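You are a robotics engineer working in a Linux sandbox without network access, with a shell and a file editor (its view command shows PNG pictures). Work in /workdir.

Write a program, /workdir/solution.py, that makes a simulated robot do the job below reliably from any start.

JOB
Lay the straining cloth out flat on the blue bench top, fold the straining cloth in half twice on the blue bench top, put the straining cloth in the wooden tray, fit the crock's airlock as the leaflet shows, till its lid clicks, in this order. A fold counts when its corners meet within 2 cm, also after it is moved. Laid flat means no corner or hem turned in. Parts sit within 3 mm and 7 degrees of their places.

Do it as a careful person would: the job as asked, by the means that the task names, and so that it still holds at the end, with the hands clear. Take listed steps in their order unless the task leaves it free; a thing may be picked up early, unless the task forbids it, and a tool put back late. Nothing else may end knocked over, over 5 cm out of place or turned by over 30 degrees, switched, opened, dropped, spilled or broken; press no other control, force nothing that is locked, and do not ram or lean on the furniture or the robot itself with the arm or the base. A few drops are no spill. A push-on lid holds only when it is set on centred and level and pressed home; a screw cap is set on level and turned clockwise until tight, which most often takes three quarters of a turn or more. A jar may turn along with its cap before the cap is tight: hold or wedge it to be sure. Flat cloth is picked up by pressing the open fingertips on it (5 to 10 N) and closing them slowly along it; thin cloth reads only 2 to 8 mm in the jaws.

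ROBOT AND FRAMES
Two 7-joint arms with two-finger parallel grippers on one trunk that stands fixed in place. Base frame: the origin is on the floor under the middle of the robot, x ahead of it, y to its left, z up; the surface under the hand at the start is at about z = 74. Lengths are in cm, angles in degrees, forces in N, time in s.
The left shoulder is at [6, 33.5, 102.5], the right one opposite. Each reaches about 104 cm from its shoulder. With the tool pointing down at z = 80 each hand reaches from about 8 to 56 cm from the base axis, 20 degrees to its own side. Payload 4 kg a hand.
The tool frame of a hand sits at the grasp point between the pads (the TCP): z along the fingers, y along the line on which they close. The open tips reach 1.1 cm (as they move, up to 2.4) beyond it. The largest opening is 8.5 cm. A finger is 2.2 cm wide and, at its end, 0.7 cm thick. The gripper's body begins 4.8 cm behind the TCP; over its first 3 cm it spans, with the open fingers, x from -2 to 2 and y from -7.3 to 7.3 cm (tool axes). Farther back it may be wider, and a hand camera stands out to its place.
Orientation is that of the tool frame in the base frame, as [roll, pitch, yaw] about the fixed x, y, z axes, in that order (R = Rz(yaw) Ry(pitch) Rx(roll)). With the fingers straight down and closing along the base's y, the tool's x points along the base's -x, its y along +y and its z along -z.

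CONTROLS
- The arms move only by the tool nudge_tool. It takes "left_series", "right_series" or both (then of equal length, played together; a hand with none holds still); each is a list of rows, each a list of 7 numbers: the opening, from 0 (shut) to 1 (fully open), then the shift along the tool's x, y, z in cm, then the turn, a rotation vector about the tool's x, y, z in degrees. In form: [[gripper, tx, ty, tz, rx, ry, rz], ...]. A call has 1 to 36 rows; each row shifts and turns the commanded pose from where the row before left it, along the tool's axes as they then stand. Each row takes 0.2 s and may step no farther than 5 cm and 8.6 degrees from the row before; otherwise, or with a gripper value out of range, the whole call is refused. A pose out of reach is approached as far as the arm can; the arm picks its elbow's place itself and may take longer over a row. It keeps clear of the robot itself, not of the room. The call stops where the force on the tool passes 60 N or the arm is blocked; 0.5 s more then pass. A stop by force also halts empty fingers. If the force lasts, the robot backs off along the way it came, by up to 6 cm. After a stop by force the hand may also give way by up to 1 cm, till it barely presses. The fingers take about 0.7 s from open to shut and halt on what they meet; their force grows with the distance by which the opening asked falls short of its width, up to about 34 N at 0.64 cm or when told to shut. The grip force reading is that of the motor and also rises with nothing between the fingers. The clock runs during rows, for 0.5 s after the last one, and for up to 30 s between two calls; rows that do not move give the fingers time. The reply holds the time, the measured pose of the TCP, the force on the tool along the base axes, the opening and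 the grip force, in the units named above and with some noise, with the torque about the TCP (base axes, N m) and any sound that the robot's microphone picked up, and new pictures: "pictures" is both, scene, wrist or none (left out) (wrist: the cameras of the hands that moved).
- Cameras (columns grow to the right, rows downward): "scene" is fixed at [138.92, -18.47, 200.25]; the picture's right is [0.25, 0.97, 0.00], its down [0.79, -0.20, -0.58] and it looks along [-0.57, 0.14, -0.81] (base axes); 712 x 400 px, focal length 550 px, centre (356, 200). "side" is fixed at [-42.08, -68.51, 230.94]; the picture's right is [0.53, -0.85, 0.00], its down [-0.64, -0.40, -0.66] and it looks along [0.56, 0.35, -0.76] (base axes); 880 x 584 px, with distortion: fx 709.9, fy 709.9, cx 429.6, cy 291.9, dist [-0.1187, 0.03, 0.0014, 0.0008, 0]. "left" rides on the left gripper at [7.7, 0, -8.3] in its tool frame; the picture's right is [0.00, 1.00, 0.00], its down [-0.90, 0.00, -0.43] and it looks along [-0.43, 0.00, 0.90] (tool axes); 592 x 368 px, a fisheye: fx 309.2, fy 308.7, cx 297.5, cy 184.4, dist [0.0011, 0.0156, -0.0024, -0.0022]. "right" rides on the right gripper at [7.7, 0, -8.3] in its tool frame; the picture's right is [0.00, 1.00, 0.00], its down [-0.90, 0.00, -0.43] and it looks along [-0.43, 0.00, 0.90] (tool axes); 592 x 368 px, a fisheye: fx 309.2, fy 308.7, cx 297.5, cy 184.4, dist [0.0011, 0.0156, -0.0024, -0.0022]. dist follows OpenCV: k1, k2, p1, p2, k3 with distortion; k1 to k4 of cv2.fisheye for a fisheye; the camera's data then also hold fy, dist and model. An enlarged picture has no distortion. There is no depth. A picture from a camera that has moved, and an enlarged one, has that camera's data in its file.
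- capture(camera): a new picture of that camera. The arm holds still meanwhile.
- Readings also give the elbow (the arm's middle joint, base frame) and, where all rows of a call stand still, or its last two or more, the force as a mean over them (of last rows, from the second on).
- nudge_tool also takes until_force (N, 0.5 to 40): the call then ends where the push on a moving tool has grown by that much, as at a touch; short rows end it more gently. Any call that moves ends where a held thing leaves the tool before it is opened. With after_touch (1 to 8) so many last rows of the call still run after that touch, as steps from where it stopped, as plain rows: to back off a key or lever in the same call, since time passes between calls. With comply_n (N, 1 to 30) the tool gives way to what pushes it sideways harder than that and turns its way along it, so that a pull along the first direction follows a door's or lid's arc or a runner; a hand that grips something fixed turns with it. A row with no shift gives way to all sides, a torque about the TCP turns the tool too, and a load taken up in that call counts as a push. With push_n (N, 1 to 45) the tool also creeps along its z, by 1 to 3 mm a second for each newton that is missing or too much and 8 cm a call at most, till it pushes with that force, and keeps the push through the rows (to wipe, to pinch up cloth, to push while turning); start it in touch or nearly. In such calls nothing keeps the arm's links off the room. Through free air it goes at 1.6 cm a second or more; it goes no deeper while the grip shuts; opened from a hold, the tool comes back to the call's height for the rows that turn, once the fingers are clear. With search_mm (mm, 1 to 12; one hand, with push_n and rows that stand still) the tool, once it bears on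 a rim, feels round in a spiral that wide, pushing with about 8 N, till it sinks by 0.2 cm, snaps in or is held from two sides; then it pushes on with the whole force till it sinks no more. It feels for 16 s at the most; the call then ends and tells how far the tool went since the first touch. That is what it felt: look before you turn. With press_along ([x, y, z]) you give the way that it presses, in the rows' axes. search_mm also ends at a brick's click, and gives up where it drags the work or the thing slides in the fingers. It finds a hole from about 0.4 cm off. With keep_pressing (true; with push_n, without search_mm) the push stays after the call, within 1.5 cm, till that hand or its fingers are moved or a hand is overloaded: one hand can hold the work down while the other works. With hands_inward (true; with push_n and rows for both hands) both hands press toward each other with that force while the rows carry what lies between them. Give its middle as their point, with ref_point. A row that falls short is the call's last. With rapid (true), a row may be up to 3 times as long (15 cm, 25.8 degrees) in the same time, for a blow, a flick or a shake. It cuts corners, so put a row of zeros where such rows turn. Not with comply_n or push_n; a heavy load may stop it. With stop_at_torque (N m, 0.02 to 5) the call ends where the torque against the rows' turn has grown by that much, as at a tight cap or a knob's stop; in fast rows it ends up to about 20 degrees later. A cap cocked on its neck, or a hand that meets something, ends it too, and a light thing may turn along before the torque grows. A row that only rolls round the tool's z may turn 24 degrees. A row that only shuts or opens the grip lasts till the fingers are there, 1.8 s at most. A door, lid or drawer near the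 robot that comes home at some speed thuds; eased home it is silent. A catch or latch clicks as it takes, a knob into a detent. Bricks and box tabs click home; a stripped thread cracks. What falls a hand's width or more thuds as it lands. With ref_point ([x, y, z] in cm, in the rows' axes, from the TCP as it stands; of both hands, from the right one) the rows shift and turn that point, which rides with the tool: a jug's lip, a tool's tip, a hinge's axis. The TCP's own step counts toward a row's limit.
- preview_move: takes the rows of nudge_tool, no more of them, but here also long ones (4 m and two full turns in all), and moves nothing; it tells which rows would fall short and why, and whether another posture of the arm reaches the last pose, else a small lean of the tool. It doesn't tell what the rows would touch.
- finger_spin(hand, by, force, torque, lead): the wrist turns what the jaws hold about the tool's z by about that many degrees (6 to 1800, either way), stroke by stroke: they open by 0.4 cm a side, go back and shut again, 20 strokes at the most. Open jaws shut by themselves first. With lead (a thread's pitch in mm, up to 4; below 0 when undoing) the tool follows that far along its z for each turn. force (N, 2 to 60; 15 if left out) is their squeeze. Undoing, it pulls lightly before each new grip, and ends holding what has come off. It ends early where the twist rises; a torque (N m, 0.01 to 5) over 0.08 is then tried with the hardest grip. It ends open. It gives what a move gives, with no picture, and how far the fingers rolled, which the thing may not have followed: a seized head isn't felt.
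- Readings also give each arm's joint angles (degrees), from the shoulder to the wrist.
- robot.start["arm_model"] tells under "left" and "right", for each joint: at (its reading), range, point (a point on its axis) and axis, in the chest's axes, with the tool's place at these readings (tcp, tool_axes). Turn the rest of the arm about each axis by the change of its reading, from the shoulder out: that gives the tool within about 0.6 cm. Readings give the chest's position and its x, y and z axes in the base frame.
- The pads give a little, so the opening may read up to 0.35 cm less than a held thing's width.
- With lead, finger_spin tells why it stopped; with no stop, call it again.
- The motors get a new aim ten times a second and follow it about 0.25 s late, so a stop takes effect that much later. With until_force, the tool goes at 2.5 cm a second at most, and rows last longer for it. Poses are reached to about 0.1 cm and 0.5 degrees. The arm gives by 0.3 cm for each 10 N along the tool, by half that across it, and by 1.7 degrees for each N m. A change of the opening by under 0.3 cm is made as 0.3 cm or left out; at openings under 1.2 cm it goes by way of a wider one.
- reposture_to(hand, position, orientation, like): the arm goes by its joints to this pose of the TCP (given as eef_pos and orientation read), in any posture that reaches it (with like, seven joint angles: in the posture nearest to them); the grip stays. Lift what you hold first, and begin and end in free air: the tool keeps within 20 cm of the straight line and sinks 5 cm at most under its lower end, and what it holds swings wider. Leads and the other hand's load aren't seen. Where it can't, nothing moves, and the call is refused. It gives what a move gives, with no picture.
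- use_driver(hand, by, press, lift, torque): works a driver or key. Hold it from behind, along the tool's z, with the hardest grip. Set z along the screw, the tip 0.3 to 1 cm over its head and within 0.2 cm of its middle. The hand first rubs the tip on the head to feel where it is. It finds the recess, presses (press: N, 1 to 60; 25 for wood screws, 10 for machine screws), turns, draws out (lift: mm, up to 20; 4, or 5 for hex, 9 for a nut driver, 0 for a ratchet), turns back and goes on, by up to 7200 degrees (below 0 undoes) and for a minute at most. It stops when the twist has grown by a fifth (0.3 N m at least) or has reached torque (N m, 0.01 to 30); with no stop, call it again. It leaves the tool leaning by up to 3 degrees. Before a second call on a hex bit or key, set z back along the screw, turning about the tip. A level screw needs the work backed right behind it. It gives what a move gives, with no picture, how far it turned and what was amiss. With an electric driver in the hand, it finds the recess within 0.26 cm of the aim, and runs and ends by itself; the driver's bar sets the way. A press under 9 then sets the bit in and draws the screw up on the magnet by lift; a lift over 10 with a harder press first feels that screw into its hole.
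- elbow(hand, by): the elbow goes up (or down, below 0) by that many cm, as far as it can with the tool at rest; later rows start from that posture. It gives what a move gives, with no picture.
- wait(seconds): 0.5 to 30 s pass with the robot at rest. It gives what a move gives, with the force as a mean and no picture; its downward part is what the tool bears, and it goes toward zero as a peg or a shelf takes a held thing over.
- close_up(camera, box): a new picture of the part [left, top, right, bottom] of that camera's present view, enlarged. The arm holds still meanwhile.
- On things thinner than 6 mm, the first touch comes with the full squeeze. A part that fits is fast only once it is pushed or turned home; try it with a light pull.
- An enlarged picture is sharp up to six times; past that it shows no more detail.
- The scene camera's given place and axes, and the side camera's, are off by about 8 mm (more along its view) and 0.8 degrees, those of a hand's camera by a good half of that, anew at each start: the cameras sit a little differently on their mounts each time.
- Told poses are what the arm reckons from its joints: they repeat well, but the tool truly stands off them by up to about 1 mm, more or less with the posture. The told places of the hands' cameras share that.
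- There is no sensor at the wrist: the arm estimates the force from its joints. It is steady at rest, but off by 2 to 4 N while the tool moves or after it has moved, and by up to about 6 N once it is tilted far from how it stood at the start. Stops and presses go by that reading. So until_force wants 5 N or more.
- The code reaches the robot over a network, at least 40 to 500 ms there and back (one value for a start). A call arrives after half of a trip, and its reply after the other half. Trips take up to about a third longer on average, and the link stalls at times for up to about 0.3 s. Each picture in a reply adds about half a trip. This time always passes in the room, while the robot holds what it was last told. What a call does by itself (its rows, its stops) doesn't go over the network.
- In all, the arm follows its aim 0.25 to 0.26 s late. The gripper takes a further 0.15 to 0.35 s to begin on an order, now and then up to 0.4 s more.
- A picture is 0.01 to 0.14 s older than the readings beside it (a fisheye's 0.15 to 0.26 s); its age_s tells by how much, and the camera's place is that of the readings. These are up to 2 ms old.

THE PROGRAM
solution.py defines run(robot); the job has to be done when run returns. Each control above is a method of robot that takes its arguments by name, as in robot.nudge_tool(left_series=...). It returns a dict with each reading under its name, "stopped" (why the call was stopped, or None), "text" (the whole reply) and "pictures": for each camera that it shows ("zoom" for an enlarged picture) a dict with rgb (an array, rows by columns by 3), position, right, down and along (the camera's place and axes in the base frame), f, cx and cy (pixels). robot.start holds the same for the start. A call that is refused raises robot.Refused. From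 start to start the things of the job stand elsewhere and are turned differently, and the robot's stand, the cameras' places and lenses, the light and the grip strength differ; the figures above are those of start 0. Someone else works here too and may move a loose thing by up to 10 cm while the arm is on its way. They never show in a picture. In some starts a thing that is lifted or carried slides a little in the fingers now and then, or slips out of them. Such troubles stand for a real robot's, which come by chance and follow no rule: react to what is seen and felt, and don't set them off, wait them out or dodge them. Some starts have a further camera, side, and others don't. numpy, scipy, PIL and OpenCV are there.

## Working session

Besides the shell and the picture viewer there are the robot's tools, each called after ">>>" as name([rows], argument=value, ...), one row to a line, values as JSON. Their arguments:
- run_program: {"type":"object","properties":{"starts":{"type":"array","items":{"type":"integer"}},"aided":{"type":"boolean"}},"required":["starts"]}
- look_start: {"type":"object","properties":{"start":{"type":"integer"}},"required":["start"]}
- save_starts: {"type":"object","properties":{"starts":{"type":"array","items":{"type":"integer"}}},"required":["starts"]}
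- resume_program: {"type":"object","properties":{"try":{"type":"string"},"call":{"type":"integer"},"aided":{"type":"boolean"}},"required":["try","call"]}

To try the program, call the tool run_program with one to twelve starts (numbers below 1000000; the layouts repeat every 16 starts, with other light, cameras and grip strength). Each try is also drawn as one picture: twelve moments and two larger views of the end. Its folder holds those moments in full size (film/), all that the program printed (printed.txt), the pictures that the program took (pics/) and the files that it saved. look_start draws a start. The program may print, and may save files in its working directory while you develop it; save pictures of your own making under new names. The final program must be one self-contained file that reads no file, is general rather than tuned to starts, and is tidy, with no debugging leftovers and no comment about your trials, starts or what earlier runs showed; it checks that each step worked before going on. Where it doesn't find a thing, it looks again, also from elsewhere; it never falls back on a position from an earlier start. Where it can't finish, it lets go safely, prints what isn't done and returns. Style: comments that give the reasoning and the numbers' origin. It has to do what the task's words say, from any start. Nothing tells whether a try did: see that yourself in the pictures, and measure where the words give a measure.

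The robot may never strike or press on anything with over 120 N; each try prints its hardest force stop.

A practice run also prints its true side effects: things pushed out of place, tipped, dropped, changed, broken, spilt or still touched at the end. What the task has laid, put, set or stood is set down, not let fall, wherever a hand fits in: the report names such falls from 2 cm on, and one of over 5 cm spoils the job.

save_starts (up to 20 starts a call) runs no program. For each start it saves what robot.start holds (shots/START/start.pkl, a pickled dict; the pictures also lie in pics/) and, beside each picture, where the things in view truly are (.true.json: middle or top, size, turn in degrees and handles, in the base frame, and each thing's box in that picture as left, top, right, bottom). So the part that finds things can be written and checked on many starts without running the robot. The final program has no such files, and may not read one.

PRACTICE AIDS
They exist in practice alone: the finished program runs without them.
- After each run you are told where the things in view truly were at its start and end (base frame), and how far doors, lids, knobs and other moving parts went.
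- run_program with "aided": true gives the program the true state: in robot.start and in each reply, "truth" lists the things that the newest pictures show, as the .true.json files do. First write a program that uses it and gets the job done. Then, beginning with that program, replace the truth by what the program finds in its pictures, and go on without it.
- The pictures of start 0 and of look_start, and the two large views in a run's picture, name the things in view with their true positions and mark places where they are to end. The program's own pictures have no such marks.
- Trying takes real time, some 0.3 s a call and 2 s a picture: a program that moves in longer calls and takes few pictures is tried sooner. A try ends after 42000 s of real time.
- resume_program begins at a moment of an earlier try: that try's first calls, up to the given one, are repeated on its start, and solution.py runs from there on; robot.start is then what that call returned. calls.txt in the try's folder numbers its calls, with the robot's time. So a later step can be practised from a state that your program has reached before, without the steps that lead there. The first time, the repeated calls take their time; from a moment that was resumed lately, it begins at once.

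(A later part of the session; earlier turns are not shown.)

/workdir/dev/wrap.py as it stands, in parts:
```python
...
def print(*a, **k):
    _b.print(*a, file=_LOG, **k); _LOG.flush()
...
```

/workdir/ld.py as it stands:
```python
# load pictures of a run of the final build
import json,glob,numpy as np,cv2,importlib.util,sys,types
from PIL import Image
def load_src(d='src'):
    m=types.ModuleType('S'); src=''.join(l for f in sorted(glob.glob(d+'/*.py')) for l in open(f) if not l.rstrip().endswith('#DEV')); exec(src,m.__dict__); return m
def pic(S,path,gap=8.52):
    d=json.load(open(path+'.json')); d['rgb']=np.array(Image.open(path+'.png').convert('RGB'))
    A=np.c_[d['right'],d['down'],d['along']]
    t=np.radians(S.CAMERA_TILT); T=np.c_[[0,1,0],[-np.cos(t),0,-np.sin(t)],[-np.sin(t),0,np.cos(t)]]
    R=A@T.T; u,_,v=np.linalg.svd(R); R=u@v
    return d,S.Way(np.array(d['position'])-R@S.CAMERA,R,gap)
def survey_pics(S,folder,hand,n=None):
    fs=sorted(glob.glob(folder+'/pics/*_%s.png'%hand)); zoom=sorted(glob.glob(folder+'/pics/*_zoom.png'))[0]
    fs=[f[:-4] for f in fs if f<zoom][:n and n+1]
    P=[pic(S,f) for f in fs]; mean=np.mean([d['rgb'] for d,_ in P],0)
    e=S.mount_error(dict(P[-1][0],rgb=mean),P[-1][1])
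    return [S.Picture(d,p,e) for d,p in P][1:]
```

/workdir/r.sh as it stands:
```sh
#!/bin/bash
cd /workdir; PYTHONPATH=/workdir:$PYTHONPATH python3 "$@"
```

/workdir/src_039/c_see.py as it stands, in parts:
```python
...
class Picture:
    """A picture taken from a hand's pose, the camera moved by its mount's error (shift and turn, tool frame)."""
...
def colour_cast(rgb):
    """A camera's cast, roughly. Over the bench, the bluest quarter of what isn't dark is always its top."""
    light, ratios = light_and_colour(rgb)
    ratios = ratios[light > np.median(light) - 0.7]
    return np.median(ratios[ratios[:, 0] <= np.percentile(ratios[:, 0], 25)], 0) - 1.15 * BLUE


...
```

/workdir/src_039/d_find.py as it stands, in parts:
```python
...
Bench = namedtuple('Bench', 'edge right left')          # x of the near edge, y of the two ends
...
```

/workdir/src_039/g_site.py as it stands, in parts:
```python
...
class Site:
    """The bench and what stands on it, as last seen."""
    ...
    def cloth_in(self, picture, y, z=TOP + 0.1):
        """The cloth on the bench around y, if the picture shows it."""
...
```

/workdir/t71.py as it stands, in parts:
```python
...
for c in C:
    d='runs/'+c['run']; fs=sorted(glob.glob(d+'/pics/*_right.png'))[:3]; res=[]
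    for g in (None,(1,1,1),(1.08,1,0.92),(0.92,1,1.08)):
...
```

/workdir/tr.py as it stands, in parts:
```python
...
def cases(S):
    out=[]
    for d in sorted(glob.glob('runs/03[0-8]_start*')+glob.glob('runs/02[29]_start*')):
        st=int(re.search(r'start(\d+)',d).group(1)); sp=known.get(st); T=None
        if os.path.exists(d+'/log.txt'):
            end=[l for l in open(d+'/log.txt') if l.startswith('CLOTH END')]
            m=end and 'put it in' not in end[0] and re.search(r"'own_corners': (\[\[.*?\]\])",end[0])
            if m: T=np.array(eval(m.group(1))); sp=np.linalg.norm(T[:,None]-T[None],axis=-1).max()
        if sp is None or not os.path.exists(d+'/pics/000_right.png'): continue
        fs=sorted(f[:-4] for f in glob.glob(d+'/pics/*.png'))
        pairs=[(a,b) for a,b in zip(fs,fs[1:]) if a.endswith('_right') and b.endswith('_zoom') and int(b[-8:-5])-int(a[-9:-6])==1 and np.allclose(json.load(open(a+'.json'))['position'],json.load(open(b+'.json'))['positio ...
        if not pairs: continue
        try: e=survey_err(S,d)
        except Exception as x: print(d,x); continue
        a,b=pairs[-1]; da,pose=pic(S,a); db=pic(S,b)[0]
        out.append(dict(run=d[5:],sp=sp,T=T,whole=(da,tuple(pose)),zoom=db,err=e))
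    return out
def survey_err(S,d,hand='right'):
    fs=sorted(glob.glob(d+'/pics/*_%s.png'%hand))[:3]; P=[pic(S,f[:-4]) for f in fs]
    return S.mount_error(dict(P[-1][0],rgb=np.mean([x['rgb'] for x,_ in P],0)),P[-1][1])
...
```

>>> run_program(starts=[506,508,509,510,511,512,513,514,515,516,517], aided=false)

```text
start 506: the program ran to its end; ended at 758 s after 329 calls; force stops 0; side effects: none; picture: runs/039_start506/film.png
truly, at the start (base frame, cm): straining cloth middle [57.2, 2.2, 76.0], its own corners [[51.5, 8.8, 74.1], [46.3, 0.5, 74.7], [57.9, -9.2, 74.1], [69.0, 9.3, 74.1]], 25% lying open; blue bench top top [72.0, 0.1, 74.0], turned -90.0 degrees; wooden tray top [69.7, -39.5, 74.4], turned -66.0 degrees; cider crock middle [72.6, 26.8, 81.6], turned -67.0 degrees; green neck ring middle [42.8, 49.8, 74.5], turned -159.0 degrees; rubber bung middle [57.8, 42.0, 75.4], turned -81.0 degrees; airlock cup middle [43.1, 27.0, 77.5], turned -169.0 degrees; yellow float middle [69.7, 47.9, 76.0], turned 98.0 degrees; red airlock lid middle [59.3, 29.2, 75.1], turned -7.0 degrees; drilled block middle [45.5, 41.1, 75.5], turned -90.0 degrees
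truly, at the end (base frame, cm): straining cloth middle [70.4, -39.5, 74.8], its own corners [[74.1, -27.6, 74.7], [74.0, -27.6, 74.5], [73.6, -27.3, 75.0], [73.5, -27.4, 74.8]], 27% lying open; blue bench top top [72.0, 0.1, 74.0], turned -90.0 degrees; wooden tray top [70.1, -39.5, 74.4], turned -66.0 degrees; cider crock middle [72.7, 26.8, 81.6], turned -67.0 degrees; green neck ring middle [72.7, 26.9, 87.3], turned -126.0 degrees; rubber bung middle [72.6, 26.8, 89.0], turned -80.0 degrees; airlock cup middle [72.6, 26.7, 91.7], turned 166.0 degrees; yellow float middle [72.7, 26.7, 93.6], turned 99.0 degrees; red airlock lid middle [72.6, 26.7, 95.1], turned -30.0 degrees; drilled block middle [45.5, 41.1, 75.5], turned -90.0 degrees; wooden tray middle [70.1, -39.5, 75.7], turned -66.0 degrees
Done.

start 508: the program ran to its end; ended at 1627 s after 761 calls; force stops 0; side effects: none; picture: runs/039_start508/film.png
truly, at the start (base frame, cm): straining cloth middle [65.4, -8.4, 76.0], its own corners [[58.0, -1.4, 74.1], [53.0, -10.4, 75.5], [65.7, -21.6, 74.1], [77.4, -1.4, 74.1]], 29% lying open; blue bench top top [77.0, -9.9, 74.0], turned -90.0 degrees; wooden tray top [73.8, -43.1, 74.4], turned -89.0 degrees; cider crock middle [72.3, 18.3, 81.6], turned -85.0 degrees; green neck ring middle [58.4, 27.7, 74.5], turned -6.0 degrees; rubber bung middle [59.2, 17.2, 75.4], turned 114.0 degrees; airlock cup middle [71.9, 37.9, 77.5], turned 16.0 degrees; yellow float middle [47.8, 37.1, 76.0], turned 102.0 degrees; red airlock lid middle [60.5, 44.2, 75.1], turned 139.0 degrees; drilled block middle [50.5, 31.1, 75.5], turned -90.0 degrees
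truly, at the end (base frame, cm): straining cloth middle [76.6, -43.1, 75.0], its own corners [[83.8, -34.2, 74.5], [82.5, -34.0, 75.7], [82.5, -33.6, 75.2], [83.9, -34.0, 74.6]], 25% lying open; blue bench top top [77.0, -9.9, 74.0], turned -90.0 degrees; wooden tray top [73.7, -43.4, 74.4], turned -89.0 degrees; cider crock middle [72.3, 18.3, 81.6], turned -85.0 degrees; green neck ring middle [72.3, 18.3, 87.3], turned -6.0 degrees; rubber bung middle [72.3, 18.3, 89.0], turned 146.0 degrees; airlock cup middle [72.4, 18.2, 91.7], turned 16.0 degrees; yellow float middle [72.3, 18.2, 93.6], turned 165.0 degrees; red airlock lid middle [72.4, 18.2, 95.1], turned 139.0 degrees; drilled block middle [50.5, 31.1, 75.5], turned -90.0 degrees; wooden tray middle [73.7, -43.4, 75.7], turned -89.0 degrees
Trouble with the cloth after 498 s: the cloth does not lie folded in the tray.
The fingers missed a corner.
The fingers missed a corner.
The fingers missed a corner.
Laying the cloth flat: the corners could not be taken
Done.

start 509: the program ran to its end; ended at 741 s after 339 calls; force stops 0; side effects: none; picture: runs/039_start509/film.png
truly, at the start (base frame, cm): straining cloth middle [49.6, -8.1, 76.0], its own corners [[42.3, -3.0, 74.1], [39.2, -12.9, 74.6], [50.9, -17.3, 74.1], [59.8, -2.0, 74.1]], 26% lying open; blue bench top top [67.0, -4.9, 74.0], turned -90.0 degrees; wooden tray top [62.3, -40.5, 74.4], turned -105.0 degrees; cider crock middle [67.6, 15.7, 81.6], turned -119.0 degrees; green neck ring middle [52.9, 8.2, 74.5], turned -54.0 degrees; rubber bung middle [36.0, 28.5, 75.4], turned -149.0 degrees; airlock cup middle [57.7, 29.1, 77.5], turned -47.0 degrees; yellow float middle [58.7, 52.2, 76.0], turned -109.0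 degrees; red airlock lid middle [49.8, 30.2, 75.1], turned 48.0 degrees; drilled block middle [40.5, 36.1, 75.5], turned -90.0 degrees
truly, at the end (base frame, cm): straining cloth middle [62.3, -40.1, 74.8], its own corners [[72.1, -32.5, 74.6], [72.5, -33.2, 74.5], [71.9, -32.2, 74.9], [72.1, -32.5, 74.7]], 26% lying open; blue bench top top [67.0, -4.9, 74.0], turned -90.0 degrees; wooden tray top [62.1, -40.8, 74.4], turned -105.0 degrees; cider crock middle [67.6, 15.7, 81.6], turned -119.0 degrees; green neck ring middle [67.6, 15.7, 87.3], turned -54.0 degrees; rubber bung middle [67.6, 15.7, 89.0], turned 137.0 degrees; airlock cup middle [67.5, 15.6, 91.7], turned -45.0 degrees; yellow float middle [67.5, 15.5, 93.6], turned -106.0 degrees; red airlock lid middle [67.5, 15.6, 95.1], turned 28.0 degrees; drilled block middle [40.5, 36.1, 75.5], turned -90.0 degrees; wooden tray middle [62.1, -40.8, 75.7], turned -105.0 degrees; airlock leaflet middle [87.7, 29.3, 87.3], turned -93.0 degrees
Done.

start 510: the program ran to its end; ended at 1134 s after 530 calls; force stops 0; side effects: none; picture: runs/039_start510/film.png
truly, at the start (base frame, cm): straining cloth middle [58.0, -6.4, 76.0], its own corners [[55.2, 2.0, 74.1], [47.2, -4.5, 74.3], [55.0, -16.2, 74.1], [63.0, -7.8, 80.3]], 24% lying open; blue bench top top [77.0, -4.9, 74.0], turned -90.0 degrees; wooden tray top [70.7, -47.9, 74.4], turned -100.0 degrees; cider crock middle [68.7, 12.4, 81.6], turned 54.0 degrees; green neck ring middle [67.8, 36.2, 74.5], turned -94.0 degrees; rubber bung middle [49.8, 49.2, 75.4], turned -130.0 degrees; airlock cup middle [50.2, 23.8, 77.5], turned -27.0 degrees; yellow float middle [68.2, 42.7, 76.0], turned 22.0 degrees; red airlock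 lid middle [62.8, 27.1, 75.1], turned 17.0 degrees; drilled block middle [50.5, 36.1, 75.5], turned -90.0 degrees
truly, at the end (base frame, cm): straining cloth middle [71.4, -48.6, 74.8], its own corners [[80.7, -40.0, 74.6], [81.0, -40.3, 74.5], [80.2, -40.4, 75.4], [80.3, -40.3, 74.8]], 26% lying open; blue bench top top [77.0, -4.9, 74.0], turned -90.0 degrees; wooden tray top [70.6, -48.4, 74.4], turned -100.0 degrees; cider crock middle [68.7, 12.4, 81.6], turned 54.0 degrees; green neck ring middle [68.7, 12.5, 87.3], turned -123.0 degrees; rubber bung middle [68.8, 12.4, 89.0], turned -128.0 degrees; airlock cup middle [68.8, 12.4, 91.7], turned -24.0 degrees; yellow float middle [68.9, 12.4, 93.6], turned 29.0 degrees; red airlock lid middle [68.8, 12.4, 95.1], turned 29.0 degrees; drilled block middle [50.5, 36.1, 75.5], turned -90.0 degrees; wooden tray middle [70.6, -48.4, 75.7], turned -100.0 degrees
Trouble with the cloth after 318 s: the fold has a pleat.
The fingers missed a corner.
Done.

start 511: the program ran to its end; ended at 808 s after 357 calls; force stops 0; side effects: none; picture: runs/039_start511/film.png
truly, at the start (base frame, cm): straining cloth middle [59.5, -7.4, 75.8], its own corners [[51.7, -1.5, 74.1], [48.5, -12.0, 76.1], [63.0, -19.4, 74.1], [71.8, 3.8, 74.1]], 31% lying open; blue bench top top [72.0, -4.9, 74.0], turned -90.0 degrees; wooden tray top [63.3, -39.1, 74.4], turned -110.0 degrees; cider crock middle [64.2, 12.6, 81.6], turned 69.0 degrees; green neck ring middle [48.0, 25.6, 74.5], turned 70.0 degrees; rubber bung middle [53.7, 34.9, 75.4], turned -172.0 degrees; airlock cup middle [48.0, 14.8, 77.5], turned 165.0 degrees; yellow float middle [50.6, 9.8, 76.0], turned -43.0 degrees; red airlock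 lid middle [63.3, 31.0, 75.1], turned 84.0 degrees; drilled block middle [45.5, 36.1, 75.5], turned -90.0 degrees
truly, at the end (base frame, cm): straining cloth middle [65.7, -39.6, 75.0], its own corners [[75.7, -34.6, 74.7], [75.8, -33.8, 74.8], [75.7, -33.8, 75.2], [76.0, -35.0, 74.5]], 24% lying open; blue bench top top [72.0, -4.9, 74.0], turned -90.0 degrees; wooden tray top [63.3, -39.2, 74.4], turned -110.0 degrees; cider crock middle [64.2, 12.6, 81.6], turned 69.0 degrees; green neck ring middle [64.2, 12.6, 87.3], turned 145.0 degrees; rubber bung middle [64.3, 12.6, 89.0], turned -173.0 degrees; airlock cup middle [64.2, 12.6, 91.7], turned 171.0 degrees; yellow float middle [64.3, 12.5, 93.6], turned -37.0 degrees; red airlock lid middle [64.2, 12.6, 95.1], turned 90.0 degrees; drilled block middle [45.5, 36.1, 75.5], turned -90.0 degrees; wooden tray middle [63.3, -39.2, 75.7], turned -110.0 degrees
Fitting the airlock: the fingers missed the ring
Done.

start 512: the program ran to its end; ended at 570 s after 292 calls; force stops 0; side effects: none; picture: runs/039_start512/film.png
truly, at the start (base frame, cm): straining cloth middle [51.3, -13.0, 76.1], its own corners [[45.2, -5.8, 74.1], [41.5, -16.4, 74.7], [50.7, -24.7, 74.1], [53.1, -5.4, 75.2]], 23% lying open; blue bench top top [72.0, -9.9, 74.0], turned -90.0 degrees; wooden tray top [65.3, -36.8, 74.4], turned -82.0 degrees; cider crock middle [62.9, 17.5, 81.6], turned -142.0 degrees; green neck ring middle [42.8, 41.3, 74.5], turned -165.0 degrees; rubber bung middle [54.8, 31.9, 75.4], turned 73.0 degrees; airlock cup middle [47.1, 22.2, 77.5], turned 139.0 degrees; yellow float middle [61.8, 4.2, 76.0], turned -25.0 degrees; red airlock lid middle [57.8, 41.7, 75.1],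 turned 44.0 degrees; wooden tray middle [65.3, -36.8, 75.7], turned -82.0 degrees; drilled block middle [45.5, 31.1, 75.5], turned -90.0 degrees
truly, at the end (base frame, cm): straining cloth middle [67.7, -35.9, 75.0], its own corners [[74.8, -26.8, 74.5], [73.3, -26.1, 75.4], [73.3, -26.0, 75.2], [73.5, -26.0, 74.7]], 25% lying open; blue bench top top [72.0, -9.9, 74.0], turned -90.0 degrees; wooden tray top [65.5, -36.8, 74.4], turned -82.0 degrees; cider crock middle [62.9, 17.5, 81.6], turned -142.0 degrees; green neck ring middle [63.0, 17.5, 87.3], turned -96.0 degrees; rubber bung middle [63.0, 17.5, 89.0], turned 72.0 degrees; airlock cup middle [63.0, 17.5, 91.7], turned 151.0 degrees; yellow float middle [63.0, 17.5, 93.6], turned -42.0 degrees; red airlock lid middle [63.0, 17.5, 95.1], turned 44.0 degrees; drilled block middle [45.5, 31.1, 75.5], turned -90.0 degrees; wooden tray middle [65.5, -36.8, 75.7], turned -82.0 degrees; airlock leaflet middle [87.3, 25.0, 87.3], turned -104.0 degrees
Done.

start 513: the program ran to its end; ended at 931 s after 469 calls; force stops 0; side effects: none; picture: runs/039_start513/film.png
truly, at the start (base frame, cm): straining cloth middle [52.8, -3.6, 75.9], its own corners [[45.9, 2.5, 74.1], [41.3, -6.2, 75.3], [51.2, -14.3, 74.3], [64.1, 2.0, 74.1]], 31% lying open; blue bench top top [67.0, 0.1, 74.0], turned -90.0 degrees; wooden tray top [57.1, -36.4, 74.4], turned -85.0 degrees; cider crock middle [70.9, 22.9, 81.6], turned -161.0 degrees; green neck ring middle [51.2, 27.7, 74.5], turned -45.0 degrees; rubber bung middle [59.1, 35.8, 75.4], turned -117.0 degrees; airlock cup middle [47.7, 14.1, 77.5], turned 168.0 degrees; yellow float middle [46.6, 36.5, 76.0], turned 124.0 degrees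; red airlock lid middle [62.7, 49.5, 75.1], turned 82.0 degrees; drilled block middle [40.5, 41.1, 75.5], turned -90.0 degrees
truly, at the end (base frame, cm): straining cloth middle [57.5, -37.0, 74.8], its own corners [[65.2, -27.7, 76.0], [65.1, -27.2, 74.5], [65.1, -27.6, 74.7], [63.6, -28.0, 74.8]], 26% lying open; blue bench top top [67.0, 0.1, 74.0], turned -90.0 degrees; wooden tray top [57.0, -36.9, 74.4], turned -86.0 degrees; cider crock middle [70.9, 22.9, 81.6], turned -161.0 degrees; green neck ring middle [71.0, 23.0, 87.3], turned -74.0 degrees; rubber bung middle [70.9, 22.9, 89.0], turned -118.0 degrees; airlock cup middle [71.0, 23.0, 91.7], turned 175.0 degrees; yellow float middle [70.9, 22.9, 93.6], turned -31.0 degrees; red airlock lid middle [71.0, 23.0, 95.1], turned 90.0 degrees; wooden tray middle [57.0, -36.9, 75.7], turned -86.0 degrees; drilled block middle [40.5, 41.1, 75.5], turned -90.0 degrees
Fitting the airlock: a move was stopped: stopped in row 12 (left hand): the held thing left the tool; the commanded pose 
Fitting the airlock: the fingers missed the float
Done.

start 514: the program ran to its end; ended at 699 s after 335 calls; force stops 0; side effects: none; picture: runs/039_start514/film.png
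truly, at the start (base frame, cm): straining cloth middle [54.4, -10.2, 76.0], its own corners [[45.7, -6.3, 74.1], [44.2, -15.3, 77.3], [58.0, -20.3, 74.1], [63.6, 2.7, 74.1]], 29% lying open; blue bench top top [72.0, -4.9, 74.0], turned -90.0 degrees; wooden tray top [60.4, -44.0, 74.4], turned -63.0 degrees; cider crock middle [74.3, 15.7, 81.6], turned 157.0 degrees; green neck ring middle [56.0, 20.1, 74.5], turned 99.0 degrees; rubber bung middle [60.6, 29.5, 75.4], turned -63.0 degrees; airlock cup middle [50.2, 14.8, 75.7], turned 83.0 degrees; yellow float middle [64.0, 35.1, 76.0], turned 131.0 degrees; red airlock lid middle [62.7, 42.3, 75.1], turned -14.0 degrees; drilled block middle [45.5, 36.1, 75.5], turned -90.0 degrees; wooden tray middle [60.4, -44.0, 75.7], turned -63.0 degrees
truly, at the end (base frame, cm): straining cloth middle [61.5, -43.0, 75.0], its own corners [[64.0, -31.4, 74.5], [63.6, -31.4, 74.5], [63.7, -31.1, 75.0], [63.5, -30.9, 74.8]], 25% lying open; blue bench top top [72.0, -4.9, 74.0], turned -90.0 degrees; wooden tray top [60.5, -44.1, 74.4], turned -63.0 degrees; cider crock middle [74.3, 15.7, 81.6], turned 157.0 degrees; green neck ring middle [74.3, 15.7, 87.3], turned 68.0 degrees; rubber bung middle [74.3, 15.7, 89.0], turned -68.0 degrees; airlock cup middle [74.4, 15.7, 91.7], turned 72.0 degrees; yellow float middle [74.3, 15.8, 93.6], turned 142.0 degrees; red airlock lid middle [74.4, 15.7, 95.1], turned -14.0 degrees; drilled block middle [45.5, 36.1, 75.5], turned -90.0 degrees; wooden tray middle [60.5, -44.1, 75.7], turned -63.0 degrees
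Done.

start 515: the program ran to its end; ended at 662 s after 336 calls; force stops 0; side effects: none; picture: runs/039_start515/film.png
truly, at the start (base frame, cm): straining cloth middle [57.8, -1.9, 76.2], its own corners [[50.2, 4.1, 74.1], [47.2, -5.3, 76.2], [59.1, -11.5, 74.1], [57.9, 4.8, 76.3]], 23% lying open; blue bench top top [72.0, -4.9, 74.0], turned -90.0 degrees; wooden tray top [62.3, -39.1, 74.4], turned -114.0 degrees; cider crock middle [71.4, 21.3, 81.6], turned -75.0 degrees; green neck ring middle [47.1, 11.1, 74.5], turned 108.0 degrees; rubber bung middle [60.1, 36.0, 75.4], turned -54.0 degrees; airlock cup middle [64.5, 46.6, 77.5], turned 21.0 degrees; yellow float middle [51.4, 26.3, 76.0], turned -74.0 degrees; red airlock lid middle [53.3, 46.1, 75.1], turned -59.0 degrees; wooden tray middle [62.3, -39.1, 75.7], turned -114.0 degrees; drilled block middle [45.5, 36.1, 75.5], turned -90.0 degrees
truly, at the end (base frame, cm): straining cloth middle [64.6, -39.7, 75.0], its own corners [[74.8, -33.7, 74.9], [74.6, -33.6, 74.5], [74.3, -33.3, 75.1], [74.2, -33.0, 75.0]], 25% lying open; blue bench top top [72.0, -4.9, 74.0], turned -90.0 degrees; wooden tray top [62.3, -39.0, 74.4], turned -114.0 degrees; cider crock middle [71.5, 21.3, 81.6], turned -75.0 degrees; green neck ring middle [71.4, 21.3, 87.3], turned 108.0 degrees; rubber bung middle [71.4, 21.3, 89.0], turned -57.0 degrees; airlock cup middle [71.4, 21.2, 91.7], turned 20.0 degrees; yellow float middle [71.4, 21.2, 93.6], turned -78.0 degrees; red airlock lid middle [71.4, 21.2, 95.1], turned -60.0 degrees; drilled block middle [45.5, 36.1, 75.5], turned -90.0 degrees; wooden tray middle [62.3, -39.0, 75.7], turned -114.0 degrees
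Done.

start 516: the program ran to its end; ended at 711 s after 334 calls; force stops 0; side effects: none; picture: runs/039_start516/film.png
truly, at the start (base frame, cm): straining cloth middle [55.4, 0.8, 75.9], its own corners [[48.2, 7.1, 74.1], [43.9, -2.7, 75.1], [55.7, -9.5, 74.1], [66.9, 6.8, 74.1]], 29% lying open; blue bench top top [72.0, 0.1, 74.0], turned -90.0 degrees; wooden tray top [57.8, -32.9, 74.4], turned -94.0 degrees; cider crock middle [73.3, 20.7, 81.6], turned 149.0 degrees; green neck ring middle [50.2, 16.3, 74.5], turned -139.0 degrees; rubber bung middle [69.1, 45.4, 75.4], turned -175.0 degrees; airlock cup middle [59.9, 31.8, 77.5], turned -69.0 degrees; yellow float middle [58.6, 25.2, 76.0], turned -151.0 degrees; red airlock lid middle [56.1, 43.5, 75.1], turned -17.0 degrees; drilled block middle [45.5, 41.1, 75.5], turned -90.0 degrees; wooden tray middle [57.8, -32.9, 75.7], turned -94.0 degrees
truly, at the end (base frame, cm): straining cloth middle [58.8, -32.6, 74.7], its own corners [[67.4, -23.7, 74.7], [67.6, -23.5, 74.5], [66.7, -23.3, 75.4], [66.6, -23.3, 75.2]], 26% lying open; blue bench top top [72.0, 0.1, 74.0], turned -90.0 degrees; wooden tray top [58.1, -33.2, 74.4], turned -93.0 degrees; cider crock middle [73.3, 20.7, 81.6], turned 149.0 degrees; green neck ring middle [73.3, 20.6, 87.3], turned -140.0 degrees; rubber bung middle [73.3, 20.7, 89.0], turned -178.0 degrees; airlock cup middle [73.3, 20.6, 91.7], turned -70.0 degrees; yellow float middle [73.3, 20.6, 93.6], turned -150.0 degrees; red airlock lid middle [73.3, 20.6, 95.1], turned -19.0 degrees; drilled block middle [45.5, 41.1, 75.5], turned -90.0 degrees; wooden tray middle [58.1, -33.2, 75.7], turned -93.0 degrees
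Done.

start 517: the program ran to its end; ended at 607 s after 294 calls; force stops 0; side effects: none; picture: runs/039_start517/film.png
truly, at the start (base frame, cm): straining cloth middle [53.7, -0.9, 75.8], its own corners [[45.0, 3.2, 74.1], [43.0, -6.2, 76.1], [56.5, -12.4, 74.1], [65.0, 12.4, 74.1]], 32% lying open; blue bench top top [72.0, 0.1, 74.0], turned -90.0 degrees; wooden tray top [58.2, -33.1, 74.4], turned -102.0 degrees; cider crock middle [69.8, 44.1, 81.6], turned 91.0 degrees; green neck ring middle [49.8, 29.3, 74.5], turned 175.0 degrees; rubber bung middle [58.3, 52.4, 75.4], turned 16.0 degrees; airlock cup middle [66.3, 14.4, 77.5], turned 80.0 degrees; yellow float middle [69.4, 24.7, 76.0], turned 40.0 degrees; red airlock lid middle [52.3, 22.2, 75.1], turned -99.0 degrees; drilled block middle [45.5, 41.1, 75.5], turned -90.0 degrees; wooden tray middle [58.2, -33.1, 75.7], turned -102.0 degrees
truly, at the end (base frame, cm): straining cloth middle [59.2, -32.9, 74.8], its own corners [[68.8, -25.2, 74.5], [69.4, -25.8, 74.9], [69.0, -25.5, 74.8], [69.4, -25.7, 74.6]], 26% lying open; blue bench top top [72.0, 0.1, 74.0], turned -90.0 degrees; wooden tray top [58.2, -33.1, 74.4], turned -102.0 degrees; cider crock middle [69.9, 44.1, 81.6], turned 91.0 degrees; green neck ring middle [69.9, 44.1, 87.3], turned -140.0 degrees; rubber bung middle [69.9, 44.1, 89.0], turned 17.0 degrees; airlock cup middle [69.8, 44.2, 91.7], turned 89.0 degrees; yellow float middle [69.9, 44.2, 93.6], turned 49.0 degrees; red airlock lid middle [69.8, 44.2, 95.1], turned -90.0 degrees; drilled block middle [45.5, 41.1, 75.5], turned -90.0 degrees; wooden tray middle [58.2, -33.1, 75.7], turned -102.0 degrees
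Done.
```

```bash
cd /workdir && md5sum solution.py solution_039.py && cat > t72.py <<'E'
import numpy as np
C={506:[[74.1,-27.6,74.7],[74.0,-27.6,74.5],[73.6,-27.3,75.0],[73.5,-27.4,74.8]],
508:[[83.8,-34.2,74.5],[82.5,-34.0,75.7],[82.5,-33.6,75.2],[83.9,-34.0,74.6]],
509:[[72.1,-32.5,74.6],[72.5,-33.2,74.5],[71.9,-32.2,74.9],[72.1,-32.5,74.7]],
510:[[80.7,-40.0,74.6],[81.0,-40.3,74.5],[80.2,-40.4,75.4],[80.3,-40.3,74.8]],
511:[[75.7,-34.6,74.7],[75.8,-33.8,74.8],[75.7,-33.8,75.2],[76.0,-35.0,74.5]],
512:[[74.8,-26.8,74.5],[73.3,-26.1,75.4],[73.3,-26.0,75.2],[73.5,-26.0,74.7]],
513:[[65.2,-27.7,76.0],[65.1,-27.2,74.5],[65.1,-27.6,74.7],[63.6,-28.0,74.8]],
514:[[64.0,-31.4,74.5],[63.6,-31.4,74.5],[63.7,-31.1,75.0],[63.5,-30.9,74.8]],
515:[[74.8,-33.7,74.9],[74.6,-33.6,74.5],[74.3,-33.3,75.1],[74.2,-33.0,75.0]],
516:[[67.4,-23.7,74.7],[67.6,-23.5,74.5],[66.7,-23.3,75.4],[66.6,-23.3,75.2]],
517:[[68.8,-25.2,74.5],[69.4,-25.8,74.9],[69.0,-25.5,74.8],[69.4,-25.7,74.6]]}
for s,T in C.items():
    T=np.array(T); D=T[:,None]-T[None]; print(s,'3d %.2f'%np.linalg.norm(D,axis=-1).max(),'2d %.2f'%np.linalg.norm(D[...,:2],axis=-1).max())
E
python3 t72.py; cat t62.py; cat runs/039_start513/printed.txt
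```

```text
70c1632c507e575c83afe207ff06895a  solution.py
70c1632c507e575c83afe207ff06895a  solution_039.py
506 3d 0.71 2d 0.63
508 3d 1.78 2d 1.46
509 3d 1.23 2d 1.17
510 3d 1.21 2d 0.81
511 3d 1.42 2d 1.24
512 3d 1.88 2d 1.70
513 3d 2.02 2d 1.70
514 3d 0.77 2d 0.71
515 3d 0.93 2d 0.92
516 3d 1.29 2d 1.02
517 3d 0.94 2d 0.85
import sys,glob,re
from PIL import Image,ImageDraw
run=sys.argv[1]; t0,t1=map(float,sys.argv[2:4]); cols=int(sys.argv[4]); W=int(sys.argv[5])
calls=[l.split() for l in open('runs/%s/calls.txt'%run) if 'capture' in l or 'close_up' in l]
fs=[f for f in sorted(glob.glob('runs/%s/pics/*.png'%run)) if '/000_' not in f]
assert len(fs)==len(calls),(len(fs),len(calls))
sel=[(f,c) for f,c in zip(fs,calls) if t0<=float(c[1])<=t1]
M=Image.new('RGB',(cols*W,(len(sel)+cols-1)//cols*W))
for i,(f,c) in enumerate(sel):
    im=Image.open(f).convert('RGB'); k=W/max(im.size); im=im.resize((int(im.size[0]*k),int(im.size[1]*k)),Image.LANCZOS)
    ImageDraw.Draw(im).text((4,4),'%s #%s %s'%(f[-13:-4],c[0],c[1]),fill=(255,255,0)); M.paste(im,(i%cols*W,i//cols*W)); print(f[-13:],c[:2],end='; ')
M.save('v/a.png')
Fitting the airlock: a move was stopped: stopped in row 12 (left hand): the held thing left the tool; the commanded pose 
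Fitting the airlock: the fingers missed the float
Done.
```

View /workdir/runs/039_start513/film.png

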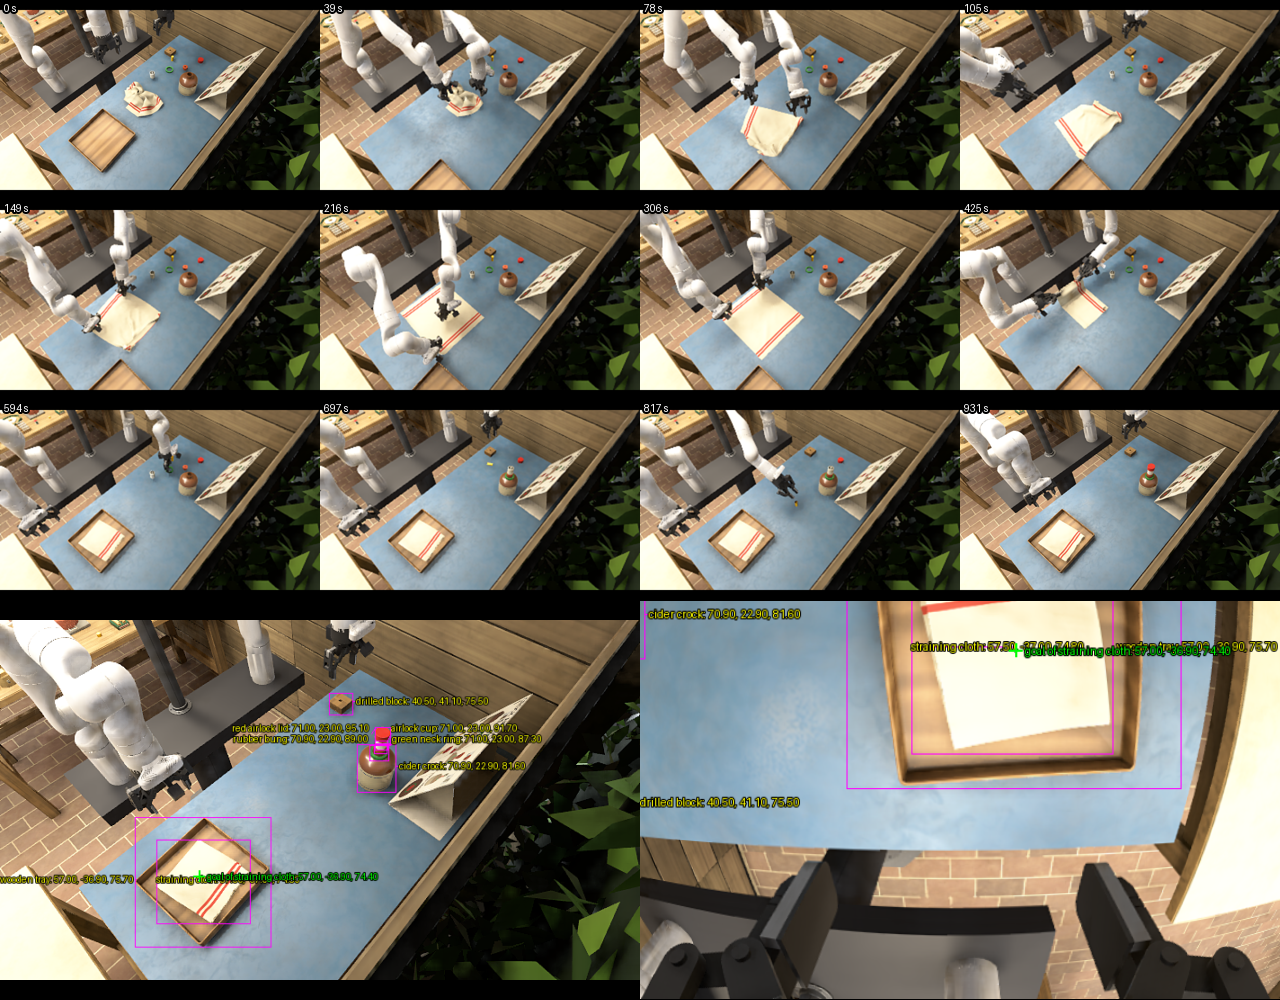

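```bash
cd /workdir && cat > t73.py <<'E'
# for each try: last overhead picture with the whole cloth open (before the last first fold), after fold 1, after fold 2, and in the tray
from tr import *
S=load_src(); np.set_printoptions(precision=2,suppress=True,linewidth=200)
EDGE={506:(37.2,0.1),508:(42.2,-9.9),509:(32.2,-4.9),510:(42.2,-4.9),511:(37.2,-4.9),512:(37.2,-9.9),513:(32.2,.1),514:(37.2,-4.9),515:(37.2,-4.9),516:(37.2,.1),517:(37.2,.1)}
out={}
for st,(edge,yb) in EDGE.items():
    d='runs/039_start%d'%st; e=survey_err(S,d); cast=S.colour_cast(np.hstack([np.array(Image.open(f).convert('RGB')) for f in sorted(glob.glob(d+'/pics/*_right.png'))[:3]]))
    site=S.Site.__new__(S.Site); site.bench=S.Bench(edge,yb-62.8,yb+62.8); site.things={}; site.tray=None
    seq=[]
    for f in sorted(glob.glob(d+'/pics/*_zoom.png')):
        j=json.load(open(f[:-4]+'.json'))
        if j['position'][2]<124.5: continue
        z,pose=pic(S,f[:-4]); p=S.Picture(z,pose,e,cast); c=site.cloth_in(p,p.position[1]+12)
        if c: seq.append((f[-12:-9],c.open,c.plan.rgb[::-1,::-1].copy()))
    out[st]=seq; print(st,' '.join('%s:%.2f'%s[:2] for s in seq))
pickle.dump(out,open('v/t73.pkl','wb'))
T=[]
for st,seq in out.items():
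    k=max(i for i,s in enumerate(seq) if s[1]>0.9); im=np.ascontiguousarray(seq[k][2]); cv2.putText(im,'%d #%s'%(st,seq[k][0]),(6,30),0,0.9,(255,255,0),2); T.append(im)
T.append(T[0]*0); Image.fromarray(np.vstack([np.hstack(T[i:i+4]) for i in (0,4,8)])).resize((1600,1200)).save('v/a.png')
E
time OMP_NUM_THREADS=2 timeout 500 ./r.sh t73.py
```

```text
506 024:0.25 043:0.56 052:0.83 083:0.87 098:0.89 106:0.99 129:1.01 136:0.99 162:0.51 171:0.50 177:0.49 204:0.25 211:0.25 217:0.24
508 024:0.31 045:0.68 053:0.83 082:0.89 090:0.94 115:1.02 122:1.00 152:0.51 159:0.50 166:0.49 194:0.26 203:0.25 210:0.26 284:0.15 305:0.14 328:0.17 345:0.18 361:0.25 377:0.17 393:0.25 413:0.20 429:0.23 448:0.49 467:0.77 473:0.81 487:0.82 493:0.82 499:0.82 511:0.84 517:0.82 523:0.82 535:0.83 539:0.84 554:0.80 561:0.79 585:1.02 592:0.99 615:0.52 622:0.50 628:0.49 654:0.26 662:0.25 668:0.25
509 024:0.27 043:0.62 052:0.72 083:0.84 100:0.95 107:0.96 135:1.00 142:0.97 170:0.50 178:0.50 185:0.50 214:0.25 220:0.25 227:0.25
510 024:0.24 047:0.59 055:0.70 085:0.88 104:0.77 111:0.76 136:1.01 143:0.98 170:0.46 176:0.46 192:0.36 213:0.28 230:0.16 251:0.19 267:0.18 282:0.64 288:0.85 301:0.84 308:0.89 314:0.96 337:1.01 344:0.99 368:0.51 375:0.49 381:0.49 407:0.25 414:0.25 420:0.25
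511 024:0.30 041:0.60 059:0.65 067:0.72 094:0.89 116:0.90 123:0.89 149:1.01 156:0.99 183:0.51 190:0.49 197:0.49 222:0.25 229:0.25 236:0.25
512 024:0.22 043:0.75 051:0.91 080:1.01 088:0.98 116:0.51 124:0.50 131:0.50 159:0.25 166:0.25 173:0.25
513 024:0.31 042:0.59 059:0.60 078:0.83 086:0.82 114:1.01 125:1.00 132:0.99 159:1.01 166:0.99 195:0.51 202:0.51 208:0.50 233:0.26 240:0.25 247:0.25
514 024:0.29 043:0.72 051:0.76 081:0.89 096:0.94 104:0.96 129:1.01 136:0.98 165:0.51 172:0.51 179:0.50 203:0.25 210:0.25 217:0.25
515 024:0.24 045:0.61 053:0.63 083:0.84 100:0.90 108:0.88 136:1.02 144:1.00 170:0.51 178:0.51 185:0.51 211:0.26 218:0.26 225:0.25
516 024:0.29 045:0.60 054:0.62 082:0.84 099:0.97 106:0.98 131:1.01 138:0.98 166:0.51 174:0.51 181:0.50 205:0.26 212:0.26 219:0.25
517 029:0.33 046:0.81 054:0.93 083:1.01 091:0.99 121:0.51 128:0.50 135:0.49 162:0.25 169:0.25 176:0.25
real	0m22.265s
user	0m21.581s
sys	0m0.677s
```

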